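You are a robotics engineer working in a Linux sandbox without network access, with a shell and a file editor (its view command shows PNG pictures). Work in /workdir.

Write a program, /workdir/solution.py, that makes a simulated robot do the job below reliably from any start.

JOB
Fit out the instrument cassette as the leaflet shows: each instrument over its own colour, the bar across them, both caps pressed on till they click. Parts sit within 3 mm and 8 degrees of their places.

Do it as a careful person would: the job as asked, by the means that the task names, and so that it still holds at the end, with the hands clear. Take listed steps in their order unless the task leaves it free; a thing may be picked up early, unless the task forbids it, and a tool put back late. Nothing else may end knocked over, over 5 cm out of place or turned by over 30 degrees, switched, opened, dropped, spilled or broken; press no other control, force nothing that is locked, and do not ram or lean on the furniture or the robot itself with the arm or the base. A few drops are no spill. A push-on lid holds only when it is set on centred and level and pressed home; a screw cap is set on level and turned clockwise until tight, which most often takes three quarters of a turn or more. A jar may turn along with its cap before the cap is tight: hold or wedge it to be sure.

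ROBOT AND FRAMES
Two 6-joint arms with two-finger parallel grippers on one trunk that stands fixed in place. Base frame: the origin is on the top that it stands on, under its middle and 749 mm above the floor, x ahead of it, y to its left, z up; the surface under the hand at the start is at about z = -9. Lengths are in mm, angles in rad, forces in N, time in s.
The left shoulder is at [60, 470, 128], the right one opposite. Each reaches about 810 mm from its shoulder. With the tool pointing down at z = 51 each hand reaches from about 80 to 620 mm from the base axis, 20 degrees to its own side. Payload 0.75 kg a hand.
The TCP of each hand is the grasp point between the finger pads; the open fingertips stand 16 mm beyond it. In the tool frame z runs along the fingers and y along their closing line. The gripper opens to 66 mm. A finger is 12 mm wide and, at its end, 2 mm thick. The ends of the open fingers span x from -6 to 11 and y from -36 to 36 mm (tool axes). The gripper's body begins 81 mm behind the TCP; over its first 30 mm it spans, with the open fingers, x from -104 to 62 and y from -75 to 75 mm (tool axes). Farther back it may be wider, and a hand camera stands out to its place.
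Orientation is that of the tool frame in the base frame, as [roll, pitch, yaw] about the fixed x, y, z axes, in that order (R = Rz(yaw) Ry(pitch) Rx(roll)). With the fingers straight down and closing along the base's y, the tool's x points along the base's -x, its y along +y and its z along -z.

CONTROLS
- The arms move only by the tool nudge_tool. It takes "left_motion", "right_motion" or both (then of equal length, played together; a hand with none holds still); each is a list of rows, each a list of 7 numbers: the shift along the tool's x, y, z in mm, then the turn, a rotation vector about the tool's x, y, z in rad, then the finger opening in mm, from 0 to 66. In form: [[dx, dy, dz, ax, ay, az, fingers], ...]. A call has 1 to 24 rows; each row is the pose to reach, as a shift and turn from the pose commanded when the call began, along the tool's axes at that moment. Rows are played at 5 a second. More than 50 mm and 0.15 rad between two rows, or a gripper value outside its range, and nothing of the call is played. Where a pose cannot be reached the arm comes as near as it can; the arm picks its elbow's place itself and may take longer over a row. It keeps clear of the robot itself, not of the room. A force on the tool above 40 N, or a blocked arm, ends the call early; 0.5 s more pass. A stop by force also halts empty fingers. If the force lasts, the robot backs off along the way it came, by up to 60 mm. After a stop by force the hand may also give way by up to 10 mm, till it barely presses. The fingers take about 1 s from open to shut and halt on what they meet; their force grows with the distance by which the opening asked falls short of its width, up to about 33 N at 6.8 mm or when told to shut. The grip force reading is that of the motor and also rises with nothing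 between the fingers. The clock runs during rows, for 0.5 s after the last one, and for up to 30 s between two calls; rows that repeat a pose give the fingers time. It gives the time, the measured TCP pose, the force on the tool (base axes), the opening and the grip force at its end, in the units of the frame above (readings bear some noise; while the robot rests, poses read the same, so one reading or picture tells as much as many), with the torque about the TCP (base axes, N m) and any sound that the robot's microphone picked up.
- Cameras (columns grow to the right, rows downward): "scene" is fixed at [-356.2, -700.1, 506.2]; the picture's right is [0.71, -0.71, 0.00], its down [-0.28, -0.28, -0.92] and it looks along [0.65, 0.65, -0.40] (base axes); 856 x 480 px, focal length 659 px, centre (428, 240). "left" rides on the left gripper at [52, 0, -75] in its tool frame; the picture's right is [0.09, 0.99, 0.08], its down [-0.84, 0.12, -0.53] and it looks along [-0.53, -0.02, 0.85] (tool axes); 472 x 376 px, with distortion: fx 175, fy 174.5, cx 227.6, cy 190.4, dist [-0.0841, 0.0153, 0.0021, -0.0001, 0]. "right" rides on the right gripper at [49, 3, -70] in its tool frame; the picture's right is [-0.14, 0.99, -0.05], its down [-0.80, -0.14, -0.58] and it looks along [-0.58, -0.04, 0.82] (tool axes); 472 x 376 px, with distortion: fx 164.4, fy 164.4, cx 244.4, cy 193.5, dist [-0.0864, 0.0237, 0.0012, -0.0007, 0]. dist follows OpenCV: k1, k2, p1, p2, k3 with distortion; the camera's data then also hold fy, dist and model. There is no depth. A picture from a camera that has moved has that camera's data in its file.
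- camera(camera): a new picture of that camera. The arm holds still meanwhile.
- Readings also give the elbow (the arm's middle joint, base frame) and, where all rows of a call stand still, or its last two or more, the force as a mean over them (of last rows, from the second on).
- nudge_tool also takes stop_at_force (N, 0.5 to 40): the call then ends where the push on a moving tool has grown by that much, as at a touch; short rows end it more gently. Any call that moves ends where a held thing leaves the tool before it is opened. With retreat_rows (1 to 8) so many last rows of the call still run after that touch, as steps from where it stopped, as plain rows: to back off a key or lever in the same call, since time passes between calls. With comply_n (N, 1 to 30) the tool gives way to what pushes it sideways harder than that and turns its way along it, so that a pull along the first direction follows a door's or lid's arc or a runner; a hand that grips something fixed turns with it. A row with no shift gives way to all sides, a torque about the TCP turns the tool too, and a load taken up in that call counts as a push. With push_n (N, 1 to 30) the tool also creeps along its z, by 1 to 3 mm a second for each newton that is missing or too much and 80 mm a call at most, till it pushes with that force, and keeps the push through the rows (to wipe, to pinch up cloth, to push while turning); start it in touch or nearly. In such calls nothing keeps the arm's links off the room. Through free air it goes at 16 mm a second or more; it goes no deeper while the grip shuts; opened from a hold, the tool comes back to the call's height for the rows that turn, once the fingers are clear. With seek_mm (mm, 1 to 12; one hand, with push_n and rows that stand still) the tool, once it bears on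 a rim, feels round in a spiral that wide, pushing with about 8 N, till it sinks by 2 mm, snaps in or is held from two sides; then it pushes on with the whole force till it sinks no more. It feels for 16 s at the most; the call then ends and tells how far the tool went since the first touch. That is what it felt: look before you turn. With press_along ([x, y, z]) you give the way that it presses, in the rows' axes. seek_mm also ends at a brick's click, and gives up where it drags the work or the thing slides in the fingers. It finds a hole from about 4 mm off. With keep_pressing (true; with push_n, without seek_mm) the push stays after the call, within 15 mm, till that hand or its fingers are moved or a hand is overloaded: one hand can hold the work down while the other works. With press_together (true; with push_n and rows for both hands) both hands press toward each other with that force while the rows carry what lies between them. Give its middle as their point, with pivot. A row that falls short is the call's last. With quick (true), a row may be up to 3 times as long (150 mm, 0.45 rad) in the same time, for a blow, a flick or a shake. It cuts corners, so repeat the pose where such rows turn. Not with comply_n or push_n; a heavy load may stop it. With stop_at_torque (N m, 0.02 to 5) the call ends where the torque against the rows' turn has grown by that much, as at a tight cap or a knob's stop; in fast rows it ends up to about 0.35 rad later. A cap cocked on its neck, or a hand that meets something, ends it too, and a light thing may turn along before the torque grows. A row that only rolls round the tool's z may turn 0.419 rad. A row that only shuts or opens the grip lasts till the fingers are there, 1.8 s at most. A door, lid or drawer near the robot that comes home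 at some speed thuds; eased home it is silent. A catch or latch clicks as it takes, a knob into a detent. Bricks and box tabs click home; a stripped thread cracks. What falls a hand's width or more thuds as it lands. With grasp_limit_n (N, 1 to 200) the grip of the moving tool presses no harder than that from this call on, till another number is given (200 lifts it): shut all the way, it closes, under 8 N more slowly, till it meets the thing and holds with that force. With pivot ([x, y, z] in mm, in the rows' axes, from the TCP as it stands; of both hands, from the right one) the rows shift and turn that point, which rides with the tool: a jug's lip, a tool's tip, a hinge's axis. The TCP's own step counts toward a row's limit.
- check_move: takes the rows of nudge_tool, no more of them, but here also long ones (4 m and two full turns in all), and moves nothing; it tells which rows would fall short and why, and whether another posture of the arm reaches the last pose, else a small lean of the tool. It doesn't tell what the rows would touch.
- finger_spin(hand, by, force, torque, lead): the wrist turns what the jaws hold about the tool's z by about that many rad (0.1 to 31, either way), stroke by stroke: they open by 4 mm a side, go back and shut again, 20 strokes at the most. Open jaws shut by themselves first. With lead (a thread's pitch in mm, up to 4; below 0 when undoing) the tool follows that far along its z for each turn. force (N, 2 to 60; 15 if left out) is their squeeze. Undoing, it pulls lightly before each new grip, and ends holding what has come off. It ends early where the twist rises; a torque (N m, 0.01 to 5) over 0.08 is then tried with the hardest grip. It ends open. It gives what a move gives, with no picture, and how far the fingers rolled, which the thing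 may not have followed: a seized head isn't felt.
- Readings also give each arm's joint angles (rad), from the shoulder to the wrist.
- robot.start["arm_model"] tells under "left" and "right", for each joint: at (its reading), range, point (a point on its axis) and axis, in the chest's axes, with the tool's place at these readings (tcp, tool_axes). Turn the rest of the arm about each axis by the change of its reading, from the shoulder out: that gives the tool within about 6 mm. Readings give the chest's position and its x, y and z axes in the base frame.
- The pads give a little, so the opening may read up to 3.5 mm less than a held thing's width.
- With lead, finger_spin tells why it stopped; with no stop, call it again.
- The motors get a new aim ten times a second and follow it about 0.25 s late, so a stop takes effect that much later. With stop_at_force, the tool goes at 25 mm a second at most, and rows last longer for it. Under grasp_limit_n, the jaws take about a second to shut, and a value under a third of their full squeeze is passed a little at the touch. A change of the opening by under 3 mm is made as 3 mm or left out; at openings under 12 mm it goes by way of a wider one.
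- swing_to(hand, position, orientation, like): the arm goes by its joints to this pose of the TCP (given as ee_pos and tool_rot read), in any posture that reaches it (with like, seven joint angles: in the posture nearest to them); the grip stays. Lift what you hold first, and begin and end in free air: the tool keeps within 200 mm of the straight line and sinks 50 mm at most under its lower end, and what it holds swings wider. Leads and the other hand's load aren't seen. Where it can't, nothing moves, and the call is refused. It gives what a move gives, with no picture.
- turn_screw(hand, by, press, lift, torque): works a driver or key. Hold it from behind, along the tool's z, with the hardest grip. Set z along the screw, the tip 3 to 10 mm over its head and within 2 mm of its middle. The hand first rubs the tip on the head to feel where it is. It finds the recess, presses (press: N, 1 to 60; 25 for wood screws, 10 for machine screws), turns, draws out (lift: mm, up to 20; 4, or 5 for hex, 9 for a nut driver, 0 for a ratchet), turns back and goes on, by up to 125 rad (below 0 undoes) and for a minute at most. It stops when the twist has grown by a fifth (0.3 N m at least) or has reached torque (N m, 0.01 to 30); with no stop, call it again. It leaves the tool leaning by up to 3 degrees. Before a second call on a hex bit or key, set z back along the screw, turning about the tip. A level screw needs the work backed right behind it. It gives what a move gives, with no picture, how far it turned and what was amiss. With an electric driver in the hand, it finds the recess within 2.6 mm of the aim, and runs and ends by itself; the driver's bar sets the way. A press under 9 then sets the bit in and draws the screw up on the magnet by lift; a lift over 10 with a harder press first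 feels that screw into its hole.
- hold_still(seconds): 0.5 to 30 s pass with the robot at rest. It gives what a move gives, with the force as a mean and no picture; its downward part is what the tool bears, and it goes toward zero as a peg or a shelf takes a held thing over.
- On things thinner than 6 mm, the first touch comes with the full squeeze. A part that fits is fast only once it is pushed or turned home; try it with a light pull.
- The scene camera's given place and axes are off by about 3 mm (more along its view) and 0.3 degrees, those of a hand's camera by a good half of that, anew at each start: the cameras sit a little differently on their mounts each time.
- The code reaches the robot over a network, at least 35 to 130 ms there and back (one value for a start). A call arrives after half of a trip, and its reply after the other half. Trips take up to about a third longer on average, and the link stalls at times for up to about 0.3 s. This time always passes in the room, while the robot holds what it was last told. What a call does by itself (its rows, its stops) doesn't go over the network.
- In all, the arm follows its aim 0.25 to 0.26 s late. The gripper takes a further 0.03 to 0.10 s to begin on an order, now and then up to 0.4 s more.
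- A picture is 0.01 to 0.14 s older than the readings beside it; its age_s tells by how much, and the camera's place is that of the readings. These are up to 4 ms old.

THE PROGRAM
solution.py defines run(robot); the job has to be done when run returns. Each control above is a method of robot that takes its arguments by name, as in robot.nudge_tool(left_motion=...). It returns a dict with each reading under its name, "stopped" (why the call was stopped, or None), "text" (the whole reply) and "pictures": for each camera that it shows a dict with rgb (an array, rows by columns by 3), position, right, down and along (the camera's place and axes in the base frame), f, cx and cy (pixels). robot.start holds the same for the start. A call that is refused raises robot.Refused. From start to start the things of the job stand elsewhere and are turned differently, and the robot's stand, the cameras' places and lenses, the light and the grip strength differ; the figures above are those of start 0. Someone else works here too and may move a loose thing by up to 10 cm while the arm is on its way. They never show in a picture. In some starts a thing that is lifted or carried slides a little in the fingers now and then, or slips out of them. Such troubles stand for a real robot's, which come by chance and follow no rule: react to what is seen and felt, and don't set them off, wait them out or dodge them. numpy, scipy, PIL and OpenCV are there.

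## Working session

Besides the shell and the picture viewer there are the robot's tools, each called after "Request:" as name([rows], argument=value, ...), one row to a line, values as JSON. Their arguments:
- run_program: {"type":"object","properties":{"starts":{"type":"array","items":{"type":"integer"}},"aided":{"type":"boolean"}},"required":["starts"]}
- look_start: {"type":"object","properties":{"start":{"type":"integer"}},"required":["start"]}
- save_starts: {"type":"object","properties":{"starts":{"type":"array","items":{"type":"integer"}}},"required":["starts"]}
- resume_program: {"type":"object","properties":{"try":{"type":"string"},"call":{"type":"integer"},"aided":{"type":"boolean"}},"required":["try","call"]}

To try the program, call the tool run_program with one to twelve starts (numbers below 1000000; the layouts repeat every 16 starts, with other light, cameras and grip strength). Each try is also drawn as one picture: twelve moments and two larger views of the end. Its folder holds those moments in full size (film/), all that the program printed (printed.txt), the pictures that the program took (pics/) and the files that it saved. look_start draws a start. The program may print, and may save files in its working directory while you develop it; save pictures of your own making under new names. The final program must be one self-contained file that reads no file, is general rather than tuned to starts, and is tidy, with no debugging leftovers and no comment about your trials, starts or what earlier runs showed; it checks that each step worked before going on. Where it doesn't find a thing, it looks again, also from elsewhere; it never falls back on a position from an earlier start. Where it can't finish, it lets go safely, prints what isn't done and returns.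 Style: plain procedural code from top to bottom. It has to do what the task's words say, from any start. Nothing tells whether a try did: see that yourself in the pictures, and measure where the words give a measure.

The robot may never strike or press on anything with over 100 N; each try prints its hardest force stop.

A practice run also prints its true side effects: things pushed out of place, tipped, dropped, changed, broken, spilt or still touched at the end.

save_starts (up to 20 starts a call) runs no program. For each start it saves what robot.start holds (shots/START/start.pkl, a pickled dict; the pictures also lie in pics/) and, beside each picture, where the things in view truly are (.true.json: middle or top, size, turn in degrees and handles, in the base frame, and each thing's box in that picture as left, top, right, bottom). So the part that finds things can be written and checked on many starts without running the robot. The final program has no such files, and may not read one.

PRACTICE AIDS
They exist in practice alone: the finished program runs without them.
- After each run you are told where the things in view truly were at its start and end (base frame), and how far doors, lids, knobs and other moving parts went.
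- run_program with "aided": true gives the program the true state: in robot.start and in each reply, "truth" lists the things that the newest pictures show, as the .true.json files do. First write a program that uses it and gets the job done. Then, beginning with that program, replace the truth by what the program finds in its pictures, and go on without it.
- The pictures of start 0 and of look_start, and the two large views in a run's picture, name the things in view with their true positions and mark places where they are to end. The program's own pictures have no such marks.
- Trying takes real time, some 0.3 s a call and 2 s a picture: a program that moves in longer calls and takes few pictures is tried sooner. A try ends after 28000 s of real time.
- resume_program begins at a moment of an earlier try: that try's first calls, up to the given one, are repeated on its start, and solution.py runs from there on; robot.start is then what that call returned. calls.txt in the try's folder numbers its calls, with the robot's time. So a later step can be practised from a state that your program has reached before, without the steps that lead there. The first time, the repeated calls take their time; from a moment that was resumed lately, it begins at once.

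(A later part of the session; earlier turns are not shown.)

```bash
cd /workdir && grep -n "^# ---" solution.py; sed -n '335,800p' solution.py
```

```text
101:# ---------------------------------------------------------------- geometry
222:# ---------------------------------------------------------------- motion
346:# ---------------------------------------------------------------- pictures
443:# ---------------------------------------------------------------- the cassette
653:# ---------------------------------------------------------------- obstacles
865:# ---------------------------------------------------------------- measuring a part
1002:# ---------------------------------------------------------------- finding the parts
1208:# ---------------------------------------------------------------- planning
1406:# ---------------------------------------------------------------- looking
1530:# ---------------------------------------------------------------- handling
1763:# ---------------------------------------------------------------- the job

def relax(hand):
    """Stop pressing on anything, without moving."""
    joints = ARMS[hand]["joints"]
    drive(hand, [joints + lags(hand, joints).mean(0)], step=10)


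def set_fingers(hand, opening):
    drive(hand, [], opening, rest=3)


# ---------------------------------------------------------------- pictures

def camera_pose(picture, errors, table):
    """Where a picture was truly taken from, given the arm's errors."""
    hand = picture["hand"]
    return (arm_base(hand, errors, table) @ forward_kinematics(hand, picture["joints"] + errors[:6])
            @ ARMS[hand]["mount"] @ pose(errors[6:9], errors[9:12]))


def stated_pose(picture):
    """Where a picture was taken from according to the robot."""
    axes = np.column_stack([picture["right"], picture["down"], picture["along"]])
    return pose(picture["position"], turn_of(axes))


def look(hand):
    """A picture from a hand's camera, with the camera's true pose as its "view"."""
    arm = ARMS[hand]
    reply = WORLD["robot"].camera(camera=hand)
    picture = dict(reply["pictures"][hand], hand=hand, width=WORLD["reply"][hand + "_gripper_width"])
    picture["joints"] = inverse_kinematics(hand, stated_pose(picture) @ inverse(arm["mount"]))
    picture["view"] = camera_pose(picture, arm["errors"], WORLD["table"])
    picture["tool"] = tool_pose(hand, picture["joints"])
    picture["free"] = free_of_fingers(picture)
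    picture["colour"] = balanced(picture)
    return picture


def project(picture, points):
    """Pixels of points given in the camera's frame; far outside where they are not in view.

    The lens model is not carried on beyond the picture, as it may fold back there.
    """
    depth = np.maximum(points[..., 2], 1e-3)
    x, y = points[..., 0] / depth, points[..., 1] / depth
    r2 = np.minimum(np.hypot(x, y), 0.65 * length(picture["rgb"].shape[:2]) / picture["f"]) ** 2
    k1, k2, p1, p2, k3 = picture["dist"]
    gain = 1 + r2 * (k1 + r2 * (k2 + r2 * k3))
    column = picture["f"] * (x * gain + 2 * p1 * x * y + p2 * (r2 + 2 * x * x)) + picture["cx"]
    row = picture["fy"] * (y * gain + p1 * (r2 + 2 * y * y) + 2 * p2 * x * y) + picture["cy"]
    return np.where(np.hypot(x, y)[..., None] < 3, np.stack([column, row], -1) - 0.5, -1e4)


def pixels_of(picture, points, frame=np.eye(4)):
    """Pixels of points given in the world or in a frame of it."""
    return project(picture, apply(inverse(picture["view"]) @ frame, points))


def rays(picture, pixels):
    """Directions of pixels in the camera's frame, scaled to a depth of 1."""
    lens = np.array([[picture["f"], 0, picture["cx"] - 0.5],
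                     [0, picture["fy"], picture["cy"] - 0.5], [0, 0, 1]])
    flat = cv2.undistortPointsIter(np.asarray(pixels, float).reshape(-1, 1, 2), lens,
                                   np.array(picture["dist"], float), None, None, (3, 30, 1e-6))
    return np.c_[flat[:, 0], np.ones(len(flat))]


def sample(image, pixels, outside=0):
    """An image's values at a grid of pixel positions."""
    pixels = pixels.astype(np.float32)
    return cv2.remap(image, pixels[..., 0], pixels[..., 1], cv2.INTER_CUBIC, borderValue=[outside] * 3)


def log_light(picture, pixels):
    return np.log(np.maximum(sample(picture["colour"], pixels, outside=0.5).mean(2), 0) + 0.15)


def free_of_fingers(picture):
    """An image that is 1 where the fingers leave the view free."""
    free = np.pad(np.ones(np.subtract(picture["rgb"].shape[:2], 4), np.float32), 2)
    to_camera = inverse(picture["view"]) @ picture["tool"]
    for side in (-1, 1):
        sections = [[(x, side * (picture["width"] / 2 + y), z) for x in (x0, x1) for y in (y0, y1)]
                    for z, x0, x1, y0, y1 in FINGER]
        for front, back in zip(sections, sections[1:]):
            pixels = project(picture, apply(to_camera, front + back))
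            hull = cv2.convexHull(np.int32(16 * pixels[pixels[:, 0] > -1e3]))
            cv2.fillConvexPoly(free, hull, 0, shift=4)
    free[int(picture["cy"] + 0.6 * picture["fy"]):] = 0
    return cv2.erode(free, np.ones((3, 3)))


def balanced(picture):
    """The picture's colours, scaled so that the table, as this camera has seen it, is (1, 1, 1)."""
    rgb, arm = picture["rgb"].astype(np.float32) + 1, ARMS[picture["hand"]]
    light = rgb.mean(2)
    tints = rgb / light[..., None]
    table = apply(inverse(picture["view"]), np.dstack(np.meshgrid(range(100, 470, 15), range(-450, 550, 15), 0)))
    pixels = project(picture, table)
    seen = (sample(picture["free"], pixels) > 0.9) & (length(table) < 2 * picture["view"][2, 3])
    arm["tints"] = np.vstack([arm["tints"], sample(tints, pixels)[seen]])[:20000]
    tint = np.median(arm["tints"], axis=0)
    lit = (picture["free"] > 0) & (light > 0.6 * np.percentile(light[picture["free"] > 0], 80))
    bare = lit & (length(tints - tint) < 0.08)
    return rgb / np.float32(tint * np.median(light[bare if bare.any() else lit]))


# ---------------------------------------------------------------- the cassette

def find_holes(picture, view):
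    """Small dark round spots, as points on the cassette's floor seen from view in its frame."""
    reach = np.arange(-170, 170, 0.5)
    xs, ys = view[0, 3] + 60 * view[0, 2] + reach, view[1, 3] + 60 * view[1, 2] + reach
    floor = np.dstack(np.meshgrid(xs, ys, 0))
    grey = np.log(picture["rgb"].mean(2, dtype=np.float32) + 8)
    flat = sample(grey, project(picture, apply(inverse(view), floor)))
    spots = cv2.GaussianBlur(flat, (0, 0), 3.6) - cv2.GaussianBlur(flat, (0, 0), 1.8)
    peaks = (spots == cv2.dilate(spots, np.ones((7, 7)))) & (spots > 0.015) & (flat > 3)
    j, i = np.add(np.nonzero(peaks[1:-1, 1:-1]), 1)
    xx = spots[j, i + 1] + spots[j, i - 1] - 2 * spots[j, i] - 1e-9
    yy = spots[j + 1, i] + spots[j - 1, i] - 2 * spots[j, i] - 1e-9
    xy = (spots[j + 1, i + 1] + spots[j - 1, i - 1] - spots[j + 1, i - 1] - spots[j - 1, i + 1]) / 4
    holes = np.c_[xs[i] - (spots[j, i + 1] - spots[j, i - 1]) / (4 * xx),
                  ys[j] - (spots[j + 1, i] - spots[j - 1, i]) / (4 * yy)]
    return holes[xx * yy - xy ** 2 > 0.22 * (xx + yy) ** 2]


def hole_kinds(cells):
    """For cells of the grid: 1 where a hole lies open, -1 where none shows, else 0."""
    x, y = np.moveaxis(FIRST_HOLE + cells * HOLE_PITCH, -1, 0)
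    y, by_slots = abs(y), abs(x - SLOTS[3]) < 95
    covered = (abs(y - 41) < 3) | ((y > 51) & (abs((x - SLOTS[0] + 13) % 26 - 13) < 9))
    outside = np.any((cells < 0) | (cells >= HOLE_COUNT), axis=-1)
    none = outside | (by_slots & covered) | ((x > 92) & (abs(y - 14) < 3))
    return np.where(none, -1, ~(by_slots & (y > 44)))


def count_off(picture, view, cells):
    """The whole number of cells by which a grid fit is off, going by holes and colour patches; None if unclear."""
    scale = WORLD["scale"]
    shifts = np.array(list(itertools.product(range(-30, 31), range(-22, 23))))
    moved = length((view - inverse(WORLD["cassette"]) @ picture["view"])[:2, 3] + shifts * HOLE_PITCH * scale)
    doubt = (hole_kinds(cells + shifts[:, None]) < 0).sum(1) + 3.5 * np.log(0.5 + np.minimum(moved, 25))
    likely = np.argsort(doubt)[:60]
    edges = np.array([(1, -0.5), (1, 0.5), (-1, -0.5), (-1, 0.5), (-0.5, 1), (0.5, 1), (-0.5, -1), (0.5, -1)])
    middles = np.array(list(itertools.product(SLOTS, (-PATCH_ROW, PATCH_ROW))))
    light = []
    for margin in (-2.5, 2.5):
        spots = (middles[:, None] + edges * np.add((10.5, 15.5), margin)).reshape(-1, 2)
        spots = np.pad(spots - shifts[likely, None] * HOLE_PITCH, ((0, 0), (0, 0), (0, 1))) * scale
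        light.append(sample(picture["rgb"].min(2), project(picture, apply(inverse(view), spots))))
    doubt = doubt[likely] - 0.5 * (light[1] > 1.3 * light[0] + 8).sum(1)
    least, second = np.sort(doubt)[:2]
    return shifts[likely[doubt.argmin()]] if least < min(5, second - 3) else None


def locate_cassette(picture, rough=False):
    """The camera's pose in the cassette's frame, from the grid of holes in its floor, or None.

    Unless rough, the camera's height and tilt are trusted and few holes suffice.
    """
    pitch, first = HOLE_PITCH * WORLD["scale"], FIRST_HOLE * WORLD["scale"]
    view = inverse(WORLD["cassette"]) @ picture["view"]
    holes = find_holes(picture, view)
    holes = holes[np.all(abs(holes) < (np.inf if rough else 8 - first), axis=1)]
    if len(holes) < 20:
        return None
    sight = apply(inverse(view), np.c_[holes, np.zeros(len(holes))])
    sight /= sight[:, 2:]
    crowd = cKDTree(holes).query_ball_point(holes, 15, return_length=True)
    seed = holes[np.argmax(np.minimum(crowd, 12) - length(holes - view[:2, 3]) / 40)]
    distance = length(holes - seed)

    # Turn, size and phase of the grid around the seed.
    radius = 20 if rough else 70
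    near = (holes - seed)[distance < radius] @ (1, 1j)
    zooms = np.arange(0.8, 1.25, 0.02) if rough else [1]
    tries = np.outer(zooms, np.exp(1j * np.arange(-0.75, 0.75, 0.4 / radius))).ravel()
    turned = np.outer(tries, near)
    waves = np.exp(2j * np.pi * np.dstack([turned.real, turned.imag]) / pitch).mean(1)
    best = abs(waves).sum(1).argmax()
    onto = first + pitch * np.round((seed - first) / pitch) - pitch * np.angle(waves[best]) / (2 * np.pi)
    view = pose((*-seed, 0)) @ view
    view[:3, 3] *= abs(tries[best])
    view = pose((*onto, 0), (0, 0, np.angle(tries[best]))) @ view

    # Fit the pose to ever more holes, then count off which holes they are.
    spread = [9, 9, 30, 0.1, 0.1, 0.1] if rough else [3, 3, 0.3, 0.001, 0.001, 0.03]
    for limit in (20, 30, 45, 70, 110, 400, None) if rough else (70, 400, None):
        down = sight @ view[:3, :3].T
        cells = (view[:2, 3] - down[:, :2] * view[2, 3] / down[:, 2:] - first) / pitch
        on_grid = length(cells - cells.round()) < (0.2 if limit else 0.1)
        cells = cells.round()
        if limit:
            on_grid &= distance < limit
        else:
            shift = count_off(picture, view, cells[on_grid])
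            if shift is None:
                return None
            view, cells = pose((*shift * pitch, 0)) @ view, cells + shift
            on_grid &= hole_kinds(cells) > 0
        if on_grid.sum() < (6 if limit else 80 if rough else 20):
            return None
        grid = np.c_[first + pitch * cells[on_grid], np.zeros(on_grid.sum())] - view[:3, 3]

        def misfit(x):
            seen = apply(inverse(pose(x[:3], x[3:])), grid) @ view[:3, :3]
            return (seen[:, :2] / seen[:, 2:] - sight[on_grid, :2]).ravel() * picture["f"] / 0.1

        x = solve(misfit, spread, rounds=2 if limit else 4)
        view = pose(view[:3, 3] + x[:3], x[3:]) @ pose(-view[:3, 3]) @ view
    return view


def fit_errors(pictures):
    """Fit the arms' errors, the table's height and the cassette's pose and scale to all these pictures."""
    cassette, count = WORLD["cassette"], len(ARM_ERRORS)

    def unpack(x):
        errors = dict(zip(SIDES, x[5:].reshape(2, count)))
        return cassette @ pose((x[0], x[1], 0), (0, 0, x[2])), x[3], 1 + x[4], errors

    def misfit(x):
        place, table, scale, errors = unpack(x)
        rows = []
        for picture in pictures:
            view = inverse(place) @ camera_pose(picture, errors[picture["hand"]], table)
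            turn = view[:3, :3] @ picture["located"][:3, :3].T
            rows += [(view[:3, 3] - picture["located"][:3, 3] * scale) / 0.2,
                     turn[(2, 0, 1), (1, 2, 0)] / 0.0007]
        return np.ravel(rows)

    start = np.r_[0, 0, 0, WORLD["table"], WORLD["scale"] - 1, ARMS["left"]["errors"], ARMS["right"]["errors"]]
    x = solve(misfit, np.r_[300, 300, 1, 15, 0.04, ARM_ERRORS, ARM_ERRORS], 4, start)
    if abs(misfit(x)).max() > 20 or abs(x[3]) > 25:
        raise Setback("the views of the cassette disagree")
    WORLD["cassette"], WORLD["table"], WORLD["scale"], errors = unpack(x)
    for hand in SIDES:
        ARMS[hand]["errors"] = errors[hand]


def drawn_in(hand, tool, margin=0.12):
    """The pose, moved toward the shoulder as far as is needed to reach it, if that helps."""
    toward = (shoulder(hand) - tool[:3, 3]) * (1, 1, 0)
    for least, share in itertools.product((margin, 0.02), np.arange(0, 0.6, 0.02)):
        if reachable(hand, pose(toward * share) @ tool, least):
            return pose(toward * share) @ tool
    return tool


def sight_cassette(hand, tool, pictures):
    """Look at the cassette from a tool pose and improve the calibration with what is seen."""
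    tool = drawn_in(hand, tool)
    if not reachable(hand, tool, margin=0):
        return False
    follow(hand, [tool])
    picture = look(hand)
    view = locate_cassette(picture, rough=True)
    if view is None:
        return False
    view[:3, 3] /= WORLD["scale"]
    pictures.append(dict(picture, located=view))
    fit_errors(pictures)
    return True


def circle_cassette(hand, height, pictures):
    """Search for the cassette from this height, then look at it from all round."""
    # Aim along and across the cassette, lean ahead and to the hand's side, yaw, distance.
    views = [(60, 0, 0, 0.1, 0, 100), (70, -30, -0.45, 0, 1.5, 90), (10, 0, -0.25, 0.5, 3.1, 110),
             (90, -40, 0.2, 0.1, 3.1, 85), (90, -30, -0.1, -0.3, 1.5, 85),
             (40, 20, -0.4, 0.3, 0, 85), (-30, 0, -0.2, 0.55, -1.5, 130), (90, 10, 0, 0, -1.5, 80)]
    side = SIDES[hand]
    for x, y in ((300, 80), (300, 200), (300, -40), (200, 120), (390, 120)):
        if sight_cassette(hand, pointing_down((x, y * side + 50 * (side < 0), height)), pictures):
            break
    else:
        raise Setback("the cassette does not show")
    for along, across, ahead, aside, yaw, distance in views:
        aim = apply(WORLD["cassette"], (-along * side, across, 0))
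        tool = pointing_down(aim, -yaw * side, (ahead, aside * side)) @ pose((-15, 0, -distance))
        if not sight_cassette(hand, tool, pictures) and len(pictures) == 1:
            raise Setback("the cassette is not where it seemed to be")


def calibrate():
    """Find the cassette and, from views of it all round, the errors of both arms; return those views."""
    for height in (120, 110, 100):
        pictures = []
        try:
            for hand in SIDES:
                try:
                    circle_cassette(hand, height, pictures)
                finally:
                    follow(hand, [drawn_in(hand, raised(tool_pose(hand), 70))])
                    park(hand)
            return pictures
        except Setback as setback:
            print(f"Trying again: {setback}")
    raise RuntimeError("the cassette was not found")


def slot_colours(pictures):
    """The instruments in the order of the colour patches that these pictures of the cassette show."""
    patches = np.array([[(x, y, 0) for x in SLOTS] for y in (-PATCH_ROW, PATCH_ROW)])
    colours = []
    for picture in pictures:
        pixels = project(picture, apply(inverse(picture["located"]), patches))
        seen = sample(picture["free"], pixels)[..., None] > 0.9
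        colours.append(np.where(seen, sample(picture["colour"], pixels), np.nan))
    colours = np.nanmedian(np.vstack(colours), axis=0, keepdims=True)
    hue, saturation, value = cv2.cvtColor(colours, cv2.COLOR_RGB2HSV)[0].T
    match = [(kind != "black") * saturation * value ** 0.5 * np.cos(np.radians(hue - np.mean(KINDS[kind].hues)))
             for kind in INSTRUMENTS]
    return [INSTRUMENTS[i] for i in linear_sum_assignment(np.transpose(match), maximize=True)[1]]


# ---------------------------------------------------------------- obstacles

def stereo_points(first, second):
    """World points of the corners that two pictures from nearby places share."""
    greys = [cv2.cvtColor(picture["rgb"], cv2.COLOR_RGB2GRAY) for picture in (first, second)]
    corners = cv2.goodFeaturesToTrack(greys[0], 900, 0.01, 4)
    if corners is None:
        return np.zeros((0, 3))
    origin, ray = first["view"][:3, 3], rays(first, corners) @ first["view"][:3, :3].T
    guess = pixels_of(second, origin + 330 * ray).astype(np.float32)
    tracked, found, _ = cv2.calcOpticalFlowPyrLK(*greys, corners, guess[:, None].copy(), winSize=(11, 11),
                                                 maxLevel=2, flags=cv2.OPTFLOW_USE_INITIAL_FLOW)
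    other = rays(second, tracked) @ second["view"][:3, :3].T
    across = np.cross(ray, other)
    depth = (np.cross(second["view"][:3, 3] - origin, other) * across).sum(1) / (length(across) ** 2 + 1e-12)
    points = origin + ray * depth[:, None]
    miss = length(pixels_of(second, points) - tracked[:, 0])
    return points[(found[:, 0] > 0) & (miss < 0.6) & (depth > 140) & (depth < 600)]


def find_leaflets(points):
    """The leaning sheets among these points, each as the corners of a wedge that holds it."""
    points = points[(points[:, 2] > 45) & (points[:, 2] < 330) & (points[:, 0] > 380)]
    chance, wedges = np.random.default_rng(0), []
    while len(points) >= 25:
        terms, sheet = np.c_[np.ones(len(points)), points[:, 1:]], np.zeros(len(points), bool)
        for _ in range(400):
            three = chance.choice(len(points), 3, replace=False)
            plane = np.linalg.lstsq(terms[three], points[three, 0], rcond=None)[0]
            on = abs(terms @ plane - points[:, 0]) < 10
            ys = np.sort(points[on, 1])
            gaps = ys[:-1][np.diff(ys) > 70] + 1
            on &= np.searchsorted(gaps, points[:, 1]) == np.searchsorted(gaps, points[three[0], 1])
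            if abs(plane[1]) < 0.8 and -0.1 < plane[2] < 1 and on.sum() > sheet.sum():
                sheet = on
        if sheet.sum() < 25:
            break
        plane = np.linalg.lstsq(terms[sheet], points[sheet, 0], rcond=None)[0]
        ends = points[sheet, 1].min() - 25, points[sheet, 1].max() + 25
        wedges.append([(plane @ (1, y, z) + back, y, z) for y in ends for z in (0, 300) for back in (0, 300)])
        points = points[(points[:, 1] < ends[0]) | (points[:, 1] > ends[1])]
    return wedges


def look_ahead(hand):
    """Stereo points of what stands behind the work area on this hand's side."""
    side, pictures = SIDES[hand], []
    for y in (-25, -55):
        follow(hand, [pointing_down((360, y + 210 * side, 190), lean=(-1.05, 0))])
        pictures.append(look(hand))
    park(hand)
    return stereo_points(*pictures)


def table_edge(pictures):
    """A frame on the table's left edge, from the sharpest long line in these pictures."""
    best = 0, pose()
    for yaw in np.arange(-0.2, 0.2, 0.008):
        frame, ys = pose((300, 0, 0), (0, 0, yaw)), np.arange(520, 800, MAP_CELL)
        grid, steps, total = apply(frame, np.dstack(np.meshgrid(range(-300, 260, 8), ys, 0))), 0, 1e-3
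        for colours, weights in overhead_views(pictures, grid):
            shades = np.log(np.maximum(colours, 0) + 0.2) @ SHADES
            weights = weights[3:] * (weights[:-3] > 0) * np.any(grid[:-3, :, :2] > (185, 590), axis=2)
            steps += (np.clip(shades[3:] - shades[:-3], -0.1, 0.1) * weights[..., None]).sum(1)
            total += weights.sum(1)
        strength = length(steps) / (total + 0.3 * total.max())
        best = max(best, (strength.max(), frame @ pose((0, ys[strength.argmax()] + 3, 0))), key=lambda b: b[0])
    return best[1]


def find_walls(pictures):
    """The walls to the left and ahead, as corners of boxes. They stand clear of the table and all on it."""
    edge = table_edge(pictures)
    inside = [apply(inverse(edge), part["place"][:3, 3]) + 58 for part in WORLD["parts"]]
    inside += [apply(inverse(edge), corner) - (17, 60, 0) for wedge in WORLD["leaflets"] for corner in wedge[2::4]]
    x, y, _ = np.max(inside + [(200, 14, 0)], axis=0)
    return [apply(edge, box((2000, 2000, 2000), shift)) for shift in ((0, y + 1000, -500), (x + 1000, -500, -500))]


def robot_columns():
    """The robot's pole and the bases of its arms, each as corners of a hull."""
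    ring = np.exp(2j * np.pi * (np.arange(8) + 0.5) / 8)
    columns = [(0, 62, 150), (0, 35, 700)]
    columns += [(complex(*shoulder(hand)[:2]), *size) for hand in SIDES for size in ((106, 20), (72, 190))]
    return [[(c.real, c.imag, z) for c in centre + radius * ring for z in (0, top)] for centre, radius, top in columns]


def fixtures():
    return WORLD["walls"] + WORLD["leaflets"] + robot_columns()


def rack_rails(parts):
    """The two rails on which the instruments lie side by side, each as corners of a box."""
    places = [part["place"] for part in parts if part["kind"] in INSTRUMENTS]
    if len(places) < 3:
        return []
    middles = np.array([place[:3, 3] for place in places])
    rack = min(places, key=lambda place: abs(apply(inverse(place), middles)[:, 0]).sum())
    across = apply(inverse(rack), middles)[:, 1]
    size, middle = (14, np.ptp(across) + 40, 9.5), (across.min() + across.max()) / 2
    return [apply(rack, box(size, (x * WORLD["scale"], middle, 0))) for x in (-40, 40)]


def cassette_box(size, shift=(0, 0, -FLOOR_HEIGHT)):
    return apply(WORLD["cassette"], box(size, shift) * WORLD["scale"])


def occupied(but=None):
    """The hulls of the fixtures, the cassette and the known parts."""
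    parts = [extent(part["kind"], part["place"], 3) for part in WORLD["parts"] if part is not but]
    return fixtures() + [cassette_box((296, 186, 23))] + parts


def note_obstacles(but=None):
    """Note the faces of all that the hand must miss, and how much extra room each one needs."""
    hulls = [extent(part["kind"], part["place"]) for part in WORLD["parts"] if part is not but]
    hulls += WORLD["rails"]
    hulls += [cassette_box(size, (x, 0, 0)) for x in POSTS for size in ((12, 12, BAR_SEAT), (8, 8, POST_TOP))]
    hulls += [cassette_box((5, 179, 23), (141.5 * side, 0, 0)) for side in (-1, 1)]
    hulls += [cassette_box((288, 5, 23), (0, 87 * side, 0)) for side in (-1, 1)]
    groups = (hulls, 0), (robot_columns(), 7), (WORLD["walls"] + WORLD["leaflets"], WORLD["berth"])
    WORLD["obstacles"] = [(ConvexHull(hull), room) for group, room in groups for hull in group]


@functools.lru_cache(maxsize=None)
def hand_points(opening):
    """Points on the fingers and on the body of the hand, in its tool frame."""
    fingers = []
    for z in (*range(16, -30, -5), -38, -52, -68):
        spans = np.reshape([np.interp(-z, -FINGER[:, 0], column) for column in FINGER.T[1:]], (2, 2))
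        xs, ys = (np.linspace(a, b, 2 + int((b - a) / (7 if z > -30 else 20))) for a, b in spans)
        fingers += [(x, side * (opening / 2 + y), z) for side in (-1, 1) for x in xs for y in ys]
    body = [point for spans in HAND_BODY
            for point in itertools.product(*(np.linspace(a, b, 2 + (b - a) // 45) for a, b in spans))]
    return np.array(fingers), np.array(body)


def clearances(hand, tool, opening, load=()):
    """The room, up to 15 mm, that each obstacle leaves the hand and the points of a load in it."""
    fingers, body = (apply(tool, points) for points in hand_points(round(opening)))
    q = joints_for(hand, tool)
    elbow = apply(pose(shoulder(hand), (0, 0, q[0])) @ pose(turn=(0, q[1], 0)), [(-22, -30, 320), (-22, 30, 320)])
    points = np.vstack([fingers, body, elbow, apply(tool, np.reshape(load, (-1, 3)))])
    guarded = apply(forward_kinematics(hand, q), KEEP_OUT[:, :3]) - (*shoulder(hand)[:2], 50)
    guarded[:, 2] = np.maximum(guarded[:, 2], 0)
    rooms = [body[:, 2].min() - 20, min(length(guarded) - KEEP_OUT[:, 3] - 5)]
    low, high = points.min(0) - 25, points.max(0) + 25
    for hull, extra in WORLD["obstacles"]:
```

```bash
cd /workdir && grep -v "#DBG" src/55_outline.py; grep -v "#DBG" src/60_parts.py
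```

```text
# ---------------------------------------------------------------- measuring a part

def size_of(kind):
    return np.multiply(KINDS[kind].size, WORLD["scale"])


def middle_of(kind, place):
    return apply(place, size_of(kind) * (0, 0, 0.5))


def circle(radius, x=0, z=0):
    """Points on a level circle round (x, 0, z)."""
    ring = radius * np.exp(2j * np.pi * np.arange(24) / 24)
    return np.c_[x + ring.real, ring.imag, np.full(24, z)]


def shape_of(kind):
    """The corners of a part's convex pieces, and those of the rims that show on its top."""
    size, rims = KINDS[kind].size, []
    if kind in INSTRUMENTS:
        sections = (-54, 2.5), (-47, 5.5), (47, 5.5), (54, 2.5)
        solids = [np.vstack([circle(radius, 5.5, x)[:, ::-1] for x, radius in sections])]
    elif kind == "comb":
        teeth = [(x, 13, 8) for x in TEETH] + [(x, 7.8, 3) for x in (-88.4, 88.4)]
        solids = [box((*size[:2], 9.3))] + [
            np.vstack([box((foot, size[1], 17), (x, 0, 0)), box((top, *size[1:]), (x, 0, 0))])
            for x, foot, top in teeth]
    elif kind == "pot":
        solids, rims = [np.vstack([circle(14, z=0.5), circle(14, z=32)])], [circle(11.5, z=size[2])]
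    elif kind == "cap":
        solids, rims = [np.vstack([circle(9.8), circle(9.6, z=size[2])])], [circle(9.5, z=size[2])]
    elif kind == "dispenser":
        solids, rims = [box(size)], [box(size)[1::2], circle(7.5, z=size[2])]
    else:
        solids, rims = [box(size)], [circle(4.3, x, size[2]) for x in (-104, 104) if kind == "bar"]
    return [[corners * WORLD["scale"] for corners in group] for group in (solids, rims)]


def outline(kind, place, eye):
    """Points on a part's edges as seen from eye, the edges' directions, and which are on rims."""
    def shadow(points):
        offsets = apply(place, points) - eye
        return offsets[:, :2] @ (1, 1j) * (place[2, 3] - eye[2]) / np.minimum(offsets[:, 2], -1)

    solids, rims = shape_of(kind)
    rims = [rim for rim in rims if apply(inverse(place), eye)[2] > rim[0, 2] + 30]
    borders, points, directions = [], [], []
    for corners in solids + rims:
        flat = shadow(corners)
        border = corners[cv2.convexHull(np.float32([flat.real, flat.imag]).T, returnPoints=False)[:, 0]]
        sides = np.roll(border, -1, axis=0) - border
        starts = np.r_[0, np.cumsum(abs(shadow(border + sides) - shadow(border)))]
        spots = np.interp(np.arange(0.7, starts[-1], max(1.5, starts[-1] / 400)), starts, range(len(starts)))
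        index = spots.astype(int)
        directions.append(sides[index] / length(sides[index])[:, None])
        points.append(border[index] + sides[index] * (spots - index)[:, None])
        borders.append(shadow(border))
    on_rim = np.concatenate([np.full(len(group), i >= len(solids)) for i, group in enumerate(points)])
    points, directions = np.vstack(points), np.vstack(directions)
    outside = shadow(points) - 0.8j * np.exp(1j * np.angle(shadow(points + directions) - shadow(points)))
    shows = np.ones(len(points), bool)
    for border in borders[:len(solids)]:
        shows &= np.any(((outside[:, None] - border) * (np.roll(border, -1) - border).conj()).imag < 0, axis=1)
    shows |= on_rim
    return points[shows], directions[shows], on_rim[shows]


def find_edges(picture, kind, place, reach, floor):
    """For the points on a part's edges that are in view above floor, the best match in reach."""
    to_camera = inverse(picture["view"]) @ place
    points, directions, on_rim = outline(kind, place, picture["view"][:3, 3])
    pixels = project(picture, apply(to_camera, points))
    normals = (project(picture, apply(to_camera, points + 0.1 * directions)) - pixels)[:, ::-1] * (-1, 1)
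    normals /= length(normals)[:, None] + 1e-9
    span = np.maximum(reach * picture["f"] / length(apply(to_camera, points)), 1.5)[:, None]
    steps = np.arange(-np.ceil(span.max()) - 1.5, np.ceil(span.max()) + 2, 0.5)
    lines = pixels[:, None] + normals[:, None] * steps[:, None]
    colours, free = sample(picture["colour"], lines), sample(picture["free"], lines) > 0.9

    # Coloured and grey parts stand out in a known way. At rims and round white parts any change counts.
    profile = colours @ KINDS[kind].contrast - 5 * (kind in GREY) * np.maximum(np.ptp(colours, axis=2), 0.1)
    shades = np.log(np.maximum(colours, 0) + 0.2) @ SHADES
    any_change = on_rim[:, None] | (kind in WHITE)
    drop = np.where(any_change, length(shades[:, :-3] - shades[:, 3:]), profile[:, :-3] - profile[:, 3:])
    drop, steps = drop * (free[:, :-3] & free[:, 3:]), steps[:-3] + 0.75
    best = (drop / (1 + (steps / span) ** 4))[:, 1:-1].argmax(1) + 1
    before, peak, after = (drop[np.arange(len(best)), best + i] for i in (-1, 0, 1))
    offsets = steps[best] + np.clip(0.25 * (after - before) / (abs(2 * peak - before - after) + 1e-9), -0.5, 0.5)
    seen = np.all(free[:, len(steps) // 2 - 1:len(steps) // 2 + 4], axis=1) & (points[:, 2] > floor)
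    seen &= ~on_rim | (reach <= 3)
    return {"picture": picture, "points": points[seen], "normals": normals[seen], "strength": peak[seen],
            "pixels": (pixels + normals * offsets[:, None])[seen], "at_end": abs(directions[seen, 0]) < 0.95}


def find_bar_holes(picture, place, reach):
    """Weighty matches for the holes of a bar on the table, whose outline merges with its shadow."""
    span, inner = np.arange(-reach - 11, reach + 11, 0.25), np.s_[32:-32, 32:-32]
    for hole in np.multiply(MARKS["bar"], [(1, 1, 1), (-1, 1, 1)]) * WORLD["scale"]:
        pixels = pixels_of(picture, hole + np.dstack(np.meshgrid(span, span, 0)), place)
        light = log_light(picture, pixels)
        dark = (cv2.GaussianBlur(light, (0, 0), 16) - cv2.GaussianBlur(light, (0, 0), 8))[inner]
        whole = cv2.erode(sample(picture["free"], pixels), np.ones((37, 37)))[inner] > 0.9
        if whole.flat[dark.argmax()]:
            yield {"picture": picture, "points": np.tile(hole, (200, 1)), "normals": np.tile(np.eye(2), (100, 1)),
                   "strength": np.full(200, 0.8 * dark.max()), "at_end": np.ones(200, bool),
                   "pixels": pixels[inner].reshape(-1, 2)[dark.argmax()]}


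def fit_part(pictures, kind, place, spread, reaches=(6, 3, 1.5), frame=None, floor=-1):
    """Fit a part's pose, free by spread about a frame (a level one by default), to its edges.

    Returns the pose and its support: the share of the edges in view that show sharply.
    """
    frame = levelled(place) if frame is None else frame
    offset, x = inverse(frame) @ place, np.zeros(7)
    for reach in reaches:
        edges = [find_edges(picture, kind, place, reach, floor) for picture in pictures]
        if kind == "bar" and upright(place) and abs(place[2, 3]) < 1:
            edges += [hole for picture in pictures for hole in find_bar_holes(picture, place, reach)]
        weights = np.clip(np.concatenate([edge["strength"] for edge in edges]) / SHARP_EDGE, 0.01, 1)
        if len(weights) < 12:
            return place, 0

        def misfit(x):
            moved, misses = frame @ pose(x[:3], x[3:6]) @ offset, []
            for edge in edges:
                pixels = pixels_of(edge["picture"], edge["points"], moved)
                misses.append(((pixels - edge["pixels"]) * edge["normals"]).sum(1) + x[6])
            return np.concatenate(misses) * weights / 0.4

        x = solve(misfit, np.r_[spread, 0.1] + 1e-6, 3, x)
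        place = frame @ pose(x[:3], x[3:6]) @ offset
    sharp = weights ** 2 * (abs(misfit(x)) < 2.2 * weights)
    at_end = np.concatenate([edge["at_end"] for edge in edges])
    return place, np.mean([sharp[group].sum() / (group.sum() + 1) for group in (at_end, ~at_end)])


# ---------------------------------------------------------------- finding the parts

def likeness(colours, kind):
    """How much each of these balanced colours looks like a kind of part, from 0 to 1."""
    hue, saturation, value = cv2.split(cv2.cvtColor(np.maximum(colours, 0), cv2.COLOR_RGB2HSV))
    _, hues, saturations, values, _ = KINDS[kind]
    hue = (hue - np.mean(hues) + 180) % 360 + np.mean(hues) - 180
    misses = ((hue - np.clip(hue, *hues)) * np.maximum(saturation, 0.15) / 3,
              (saturation - np.clip(saturation, *saturations)) / (0.02 + 0.12 * np.clip(saturation, *saturations)),
              (value / np.clip(value + 1e-3, *values) - 1) / 0.15)
    return np.exp(-sum(miss ** 2 for miss in misses)).astype(np.float32)


def overhead_views(pictures, grid):
    """For each picture, its colours at the points of a grid and how well it sees them."""
    views = []
    for picture in pictures:
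        pixels = pixels_of(picture, grid)
        away = picture["view"][:3, 3] - grid
        weight = (sample(picture["free"], pixels) > 0.9) * (away[..., 2] / length(away)) ** 5
        views.append((sample(picture["colour"], pixels), weight))
    return views


def extent(kind, place, margin=0):
    """The corners of a box round a part, an instrument's tips included."""
    size = (158, 12, 11) if kind in INSTRUMENTS else np.add(KINDS[kind].size, (0, 0, 13 * (kind == "bur holder")))
    return apply(place, box(np.multiply(size, WORLD["scale"]) + 2 * margin, (0, 0, -margin)))


def best_matches(alike, clutter, size):
    """Score, cell and yaw of the best spots that are alike over this size and clear around it."""
    cells = np.argwhere(alike - 0.8 * cv2.GaussianBlur(clutter, (0, 0), size[1] / 2) > 0.25)[:, ::-1]
    cells = np.r_[cells[::1 + len(cells) // 6000], [(0, 0)]]
    along, (end, side) = np.linspace(-1, 1, 12), size[:2] / 2 + 7
    middle = along * (size[0] / 2 - size[1] / 4)
    lines = np.r_[middle + 1j * (size[1] / 2 - 3.5) * (-1) ** np.arange(12),
                  middle + 1j * side, middle - 1j * side, 2j * along + end, 2j * along - end] / MAP_CELL
    yaws, scores = np.arange(0, np.pi, 6 / size[0]), []
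    for probes in np.outer(np.exp(1j * yaws), lines):
        probes = cells[:, None] + np.c_[probes.real, probes.imag]
        around = sample(clutter, probes[:, 12:]).reshape(-1, 2, 2, 12).mean(3).max(2)
        scores.append(sample(alike, probes[:, :12]).mean(1) - around @ (0.6, 0.2))
    yaws, scores, matches = yaws[np.argmax(scores, axis=0)], np.max(scores, axis=0), []
    while scores.max() > 0.15 and len(matches) < 6:
        best = scores.argmax()
        matches.append((scores[best], cells[best], yaws[best]))
        away = (cells - cells[best]) @ (1, 1j) * np.exp(-1j * yaws[best]) * MAP_CELL
        scores[(abs(away.real) < end) & (abs(away.imag) < side)] = 0
    return matches


def vacancy(xs, ys, taken):
    """A map over this grid that is 0 under the taken hulls and 1 elsewhere."""
    vacant = np.ones((len(ys), len(xs)), np.float32)
    for hull in taken:
        cv2.fillConvexPoly(vacant, cv2.convexHull(np.int32((np.array(hull)[:, :2] - (xs[0], ys[0])) / MAP_CELL)), 0)
    return vacant


def spot_parts(pictures, kinds, taken, least):
    """Kind and pose of those of these parts that show well enough on the table, off the taken hulls."""
    xs, ys = np.arange(10, 720, MAP_CELL), np.arange(-560, 720, MAP_CELL)
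    views = {z: overhead_views(pictures, np.dstack(np.meshgrid(xs, ys, z))) for z in (11, 21)}
    found = []
    for kind in sorted(kinds, key=list(KINDS).index):
        size, vacant = size_of(kind), vacancy(xs, ys, taken + [extent(*part, 4) for part in found])
        foot = RACK_HEIGHT * WORLD["scale"] * (kind in INSTRUMENTS)
        colours, weights = zip(*views[11 if foot + size[2] < 22 else 21])
        shares = np.float32(weights / (sum(weights) + 0.02))
        clutter = alike = sum(likeness(c, kind) * share for c, share in zip(colours, shares))
        if kind in ("bar", "dispenser", "cap"):
            gaudy = sum((np.ptp(c, axis=2) > 0.3 * c.max(2)) * share for c, share in zip(colours, shares))
            clutter = np.maximum(alike, 1.3 * gaudy)
        candidates, neighbours = [], [place[:3, 3] for other, place in found if other in INSTRUMENTS]
        for score, (i, j), yaw in best_matches(alike * vacant, clutter, size):
            place = pose((xs[i], ys[j], foot), (0, 0, yaw))
            best = [k for k in np.argsort(-shares[:, j, i])[:3] if shares[k, j, i] > 0]
            place = best_fit([pictures[best[0]]], kind, nearby(kind, place), freedom(kind, place))[0]
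            fits = [fit_part([pictures[k]], kind, place, freedom(kind, place)) for k in best]
            support = np.average([fit[1] for fit in fits], weights=shares[best, j, i])
            if kind == "black" and neighbours:
                support *= 1 - 0.3 * (length(np.array(neighbours) - place[:3, 3]).min() > 150)
            candidates.append((score ** 0.5 * support, max(fits, key=lambda fit: fit[1])[0]))
        score, place = max(candidates, key=lambda candidate: candidate[0], default=(0, None))
        if score > least:
            found.append((kind, right_way_round(pictures, kind, place) if kind in INSTRUMENTS else place))
    return found


def nearby(kind, place):
    """Poses round a rough one, close enough together for a fit to start from."""
    if kind in LONG:
        return [place @ pose((x, 0, 0)) for x in (0, -12, 12, -25, 25)]
    yaws = (0,) if kind in ROUND else (0, 0.5, -0.5)
    return [pose(place[:3, 3] + (x, y, 0), (0, 0, yaw)) @ pose(-place[:3, 3]) @ place
            for x, y in ((0, 0), (6, 0), (-6, 0), (0, 6), (0, -6)) for yaw in yaws]


def best_fit(pictures, kind, guesses, spread):
    """The best pose and its support among fits that start from these guesses."""
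    best = guesses[0], 0
    for guess in guesses:
        best = max(best, fit_part(pictures, kind, guess, spread), key=lambda fit: fit[1])
        if best[1] > 0.88:
            break
    return best


def freedom(kind, place):
    """How far the shift and turn of a part that lies at rest may differ from a rough guess."""
    if kind in INSTRUMENTS:
        return 10, 10, 0.1, 0, 0.003, 0.2
    return 10, 10, 0.05, 0, 0, 0.2 * (kind not in ROUND or abs(place[2, 2]) < 0.9)


def off_ground(kind, place):
    """How high a part's lowest point is above the table or the cassette's floor."""
    inside = np.all(abs(middle_of(kind, inverse(WORLD["cassette"]) @ place)[:2]) < (144, 89))
    return apply(place, np.vstack(shape_of(kind)[0]))[:, 2].min() - FLOOR_HEIGHT * inside


def tumbled(kind, place, quarters):
    """A pose turned about the part's middle by so many quarter turns about its x and y axes."""
    middle = pose(size_of(kind) * (0, 0, 0.5))
    return place @ middle @ pose(turn=np.pi / 2 * np.r_[quarters, 0]) @ inverse(middle)


def surprise(place, expected):
    """How much less a match counts for lying far from where the part is expected."""
    return max(length(place[:3, 3] - expected[:3, 3]) - 130, 0) / 700


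def fit_at_rest(pictures, kind, guesses):
    """The best pose, on the ground or on top of something, and its support. The first guess is the likeliest."""
    fits, reaches = [], (9, 6, 3, 1.5)
    for guess in guesses:
        gap, spread = off_ground(kind, guess), freedom(kind, guess)
        if gap < 6:
            fits.append((*fit_part(pictures, kind, raised(guess, -gap), spread, reaches), 0.06))
        if gap > 0:
            roll, pitch = 0.02 * (kind not in (*INSTRUMENTS, "bar")), 0.1 if kind in LONG else 0.02
            frame = pose(middle_of(kind, guess), (0, 0, yaw_of(guess)))
            place, support = fit_part(pictures, kind, guess, (8, 8, 5, roll, pitch, spread[5]), reaches, frame)
            fits.append((place, support * (off_ground(kind, place) > -3), 0))
    return max(fits, key=lambda fit: fit[1] + fit[2] - surprise(fit[0], guesses[0]))[:2]


def mark_contrast(pictures, kind, place):
    """How clearly the hole, ring or burs that mark one face of a part show where this pose has them."""
    mark, contrasts = np.multiply(MARKS[kind], WORLD["scale"]), []
    for picture in pictures:
        eye = apply(inverse(place), picture["view"][:3, 3]) - mark
        across = (1, 0, 0) if kind == "bur holder" else np.cross(eye, (0, 0, 1)) / length(eye[:2])
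        line = mark + np.outer(np.linspace(-0.38, 0.38, 21) * size_of(kind)[1], across)
        pixels = pixels_of(picture, line[None], place)
        if eye[2] * np.sign(mark[2] - 1) > 0.25 * length(eye) and sample(picture["free"], pixels).min() > 0.9:
            contrasts.append(np.ptp(log_light(picture, pixels)))
    return np.mean(contrasts) if contrasts else 0.28 * (kind not in ("bar", "bur holder"))


def how_it_lies(pictures, kind, rough, taken):
    """Pose and support of a part near a rough pose but off the taken hulls, on any face and on top of anything."""
    xs, ys = middle_of(kind, rough)[:2, None] + np.arange(-190, 190, MAP_CELL)
    size, guesses = size_of(kind), [levelled(rough)]
    shifts, yaws = [pose((x, 0, 0)) for x in (0, 15, -15)], [pose(turn=(0, 0, 0.8 * i)) for i in range(4)]
    changes = shifts if kind in LONG else yaws
    faces = [(0, 0), (1, 0), (2, 0), (3, 0)] if kind == "comb" else [(0, 0), (1, 0), (0, 1)]
    faces = faces[:1 if kind in INSTRUMENTS else None if kind in ("comb", "bur holder") else 2]
    for z in (7, 17, 27, 37):
        views = overhead_views(pictures, np.dstack(np.meshgrid(xs, ys, z)))
        alike = np.float32(sum(likeness(c, kind) * (w > 0) for c, w in views) / (sum(w > 0 for _, w in views) + 0.01))
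        for _, (i, j), yaw in best_matches(alike * vacancy(xs, ys, taken), alike, size)[:2]:
            place = pose((xs[i], ys[j], z - size[2] / 2), (0, 0, yaw))
            guesses += [tumbled(kind, place @ change, face) for change in changes for face in faces]
    place, support = fit_at_rest(pictures, kind, guesses)
    if kind not in MARKS or kind == "bar" and support > 0.78 and off_ground(kind, place) < 3:
        return place, support

    # Several faces give much the same outline; the marked one tells them apart.
    turns = [(0, 0), (2, 0), (1, 0), (3, 0), (0, 1), (0, 3)][:{"bar": 4, "dispenser": 6}.get(kind, 2)]
    place = max((tumbled(kind, place, turn) for turn in turns), key=lambda copy: mark_contrast(pictures, kind, copy))
    place, again = fit_at_rest(pictures, kind, [place])
    return place, max(support, again)


def right_way_round(pictures, kind, place):
    """An instrument's pose, turned end for end if its steel tips show that it lies that way."""
    if kind == "red":
        tips = np.r_[72 + 6 * np.exp(1j * np.r_[0.7:2.4:10j, -0.7:-2.4:10j]), -77:-68:6j]
    else:
        bends = TIPS.get(kind, BENT_TIP)
        tips = np.concatenate([np.linspace(a, b, 8) for a, b in zip(bends, bends[1:])])
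        tips = np.r_[tips, -tips.conj()]
    plane = np.dstack(np.meshgrid(np.arange(-90, 90, 0.5), np.arange(-16, 16, 0.5), 5.5)) * WORLD["scale"]
    spots = 2 * (np.outer((1, -1), tips) + 90 + 16j)
    votes = np.zeros(2)
    for picture in pictures:
        pixels = pixels_of(picture, plane, place)
        light = log_light(picture, pixels)
        lines = abs(light - cv2.GaussianBlur(light, (0, 0), 3))
        seen = cv2.erode(sample(picture["free"], pixels), np.ones((15, 15))) > 0.9
        votes += sample((np.minimum(lines, 0.15) - 0.015) * seen, np.dstack([spots.real, spots.imag])).mean(1)
    return place @ pose(turn=(0, 0, np.pi * votes.argmax()))
```

```bash
cd /workdir && cp solution.py dev/solution_051_final.py && md5sum solution.py
```

```text
4738f1a97fb55429add463aae242b76e  solution.py
```

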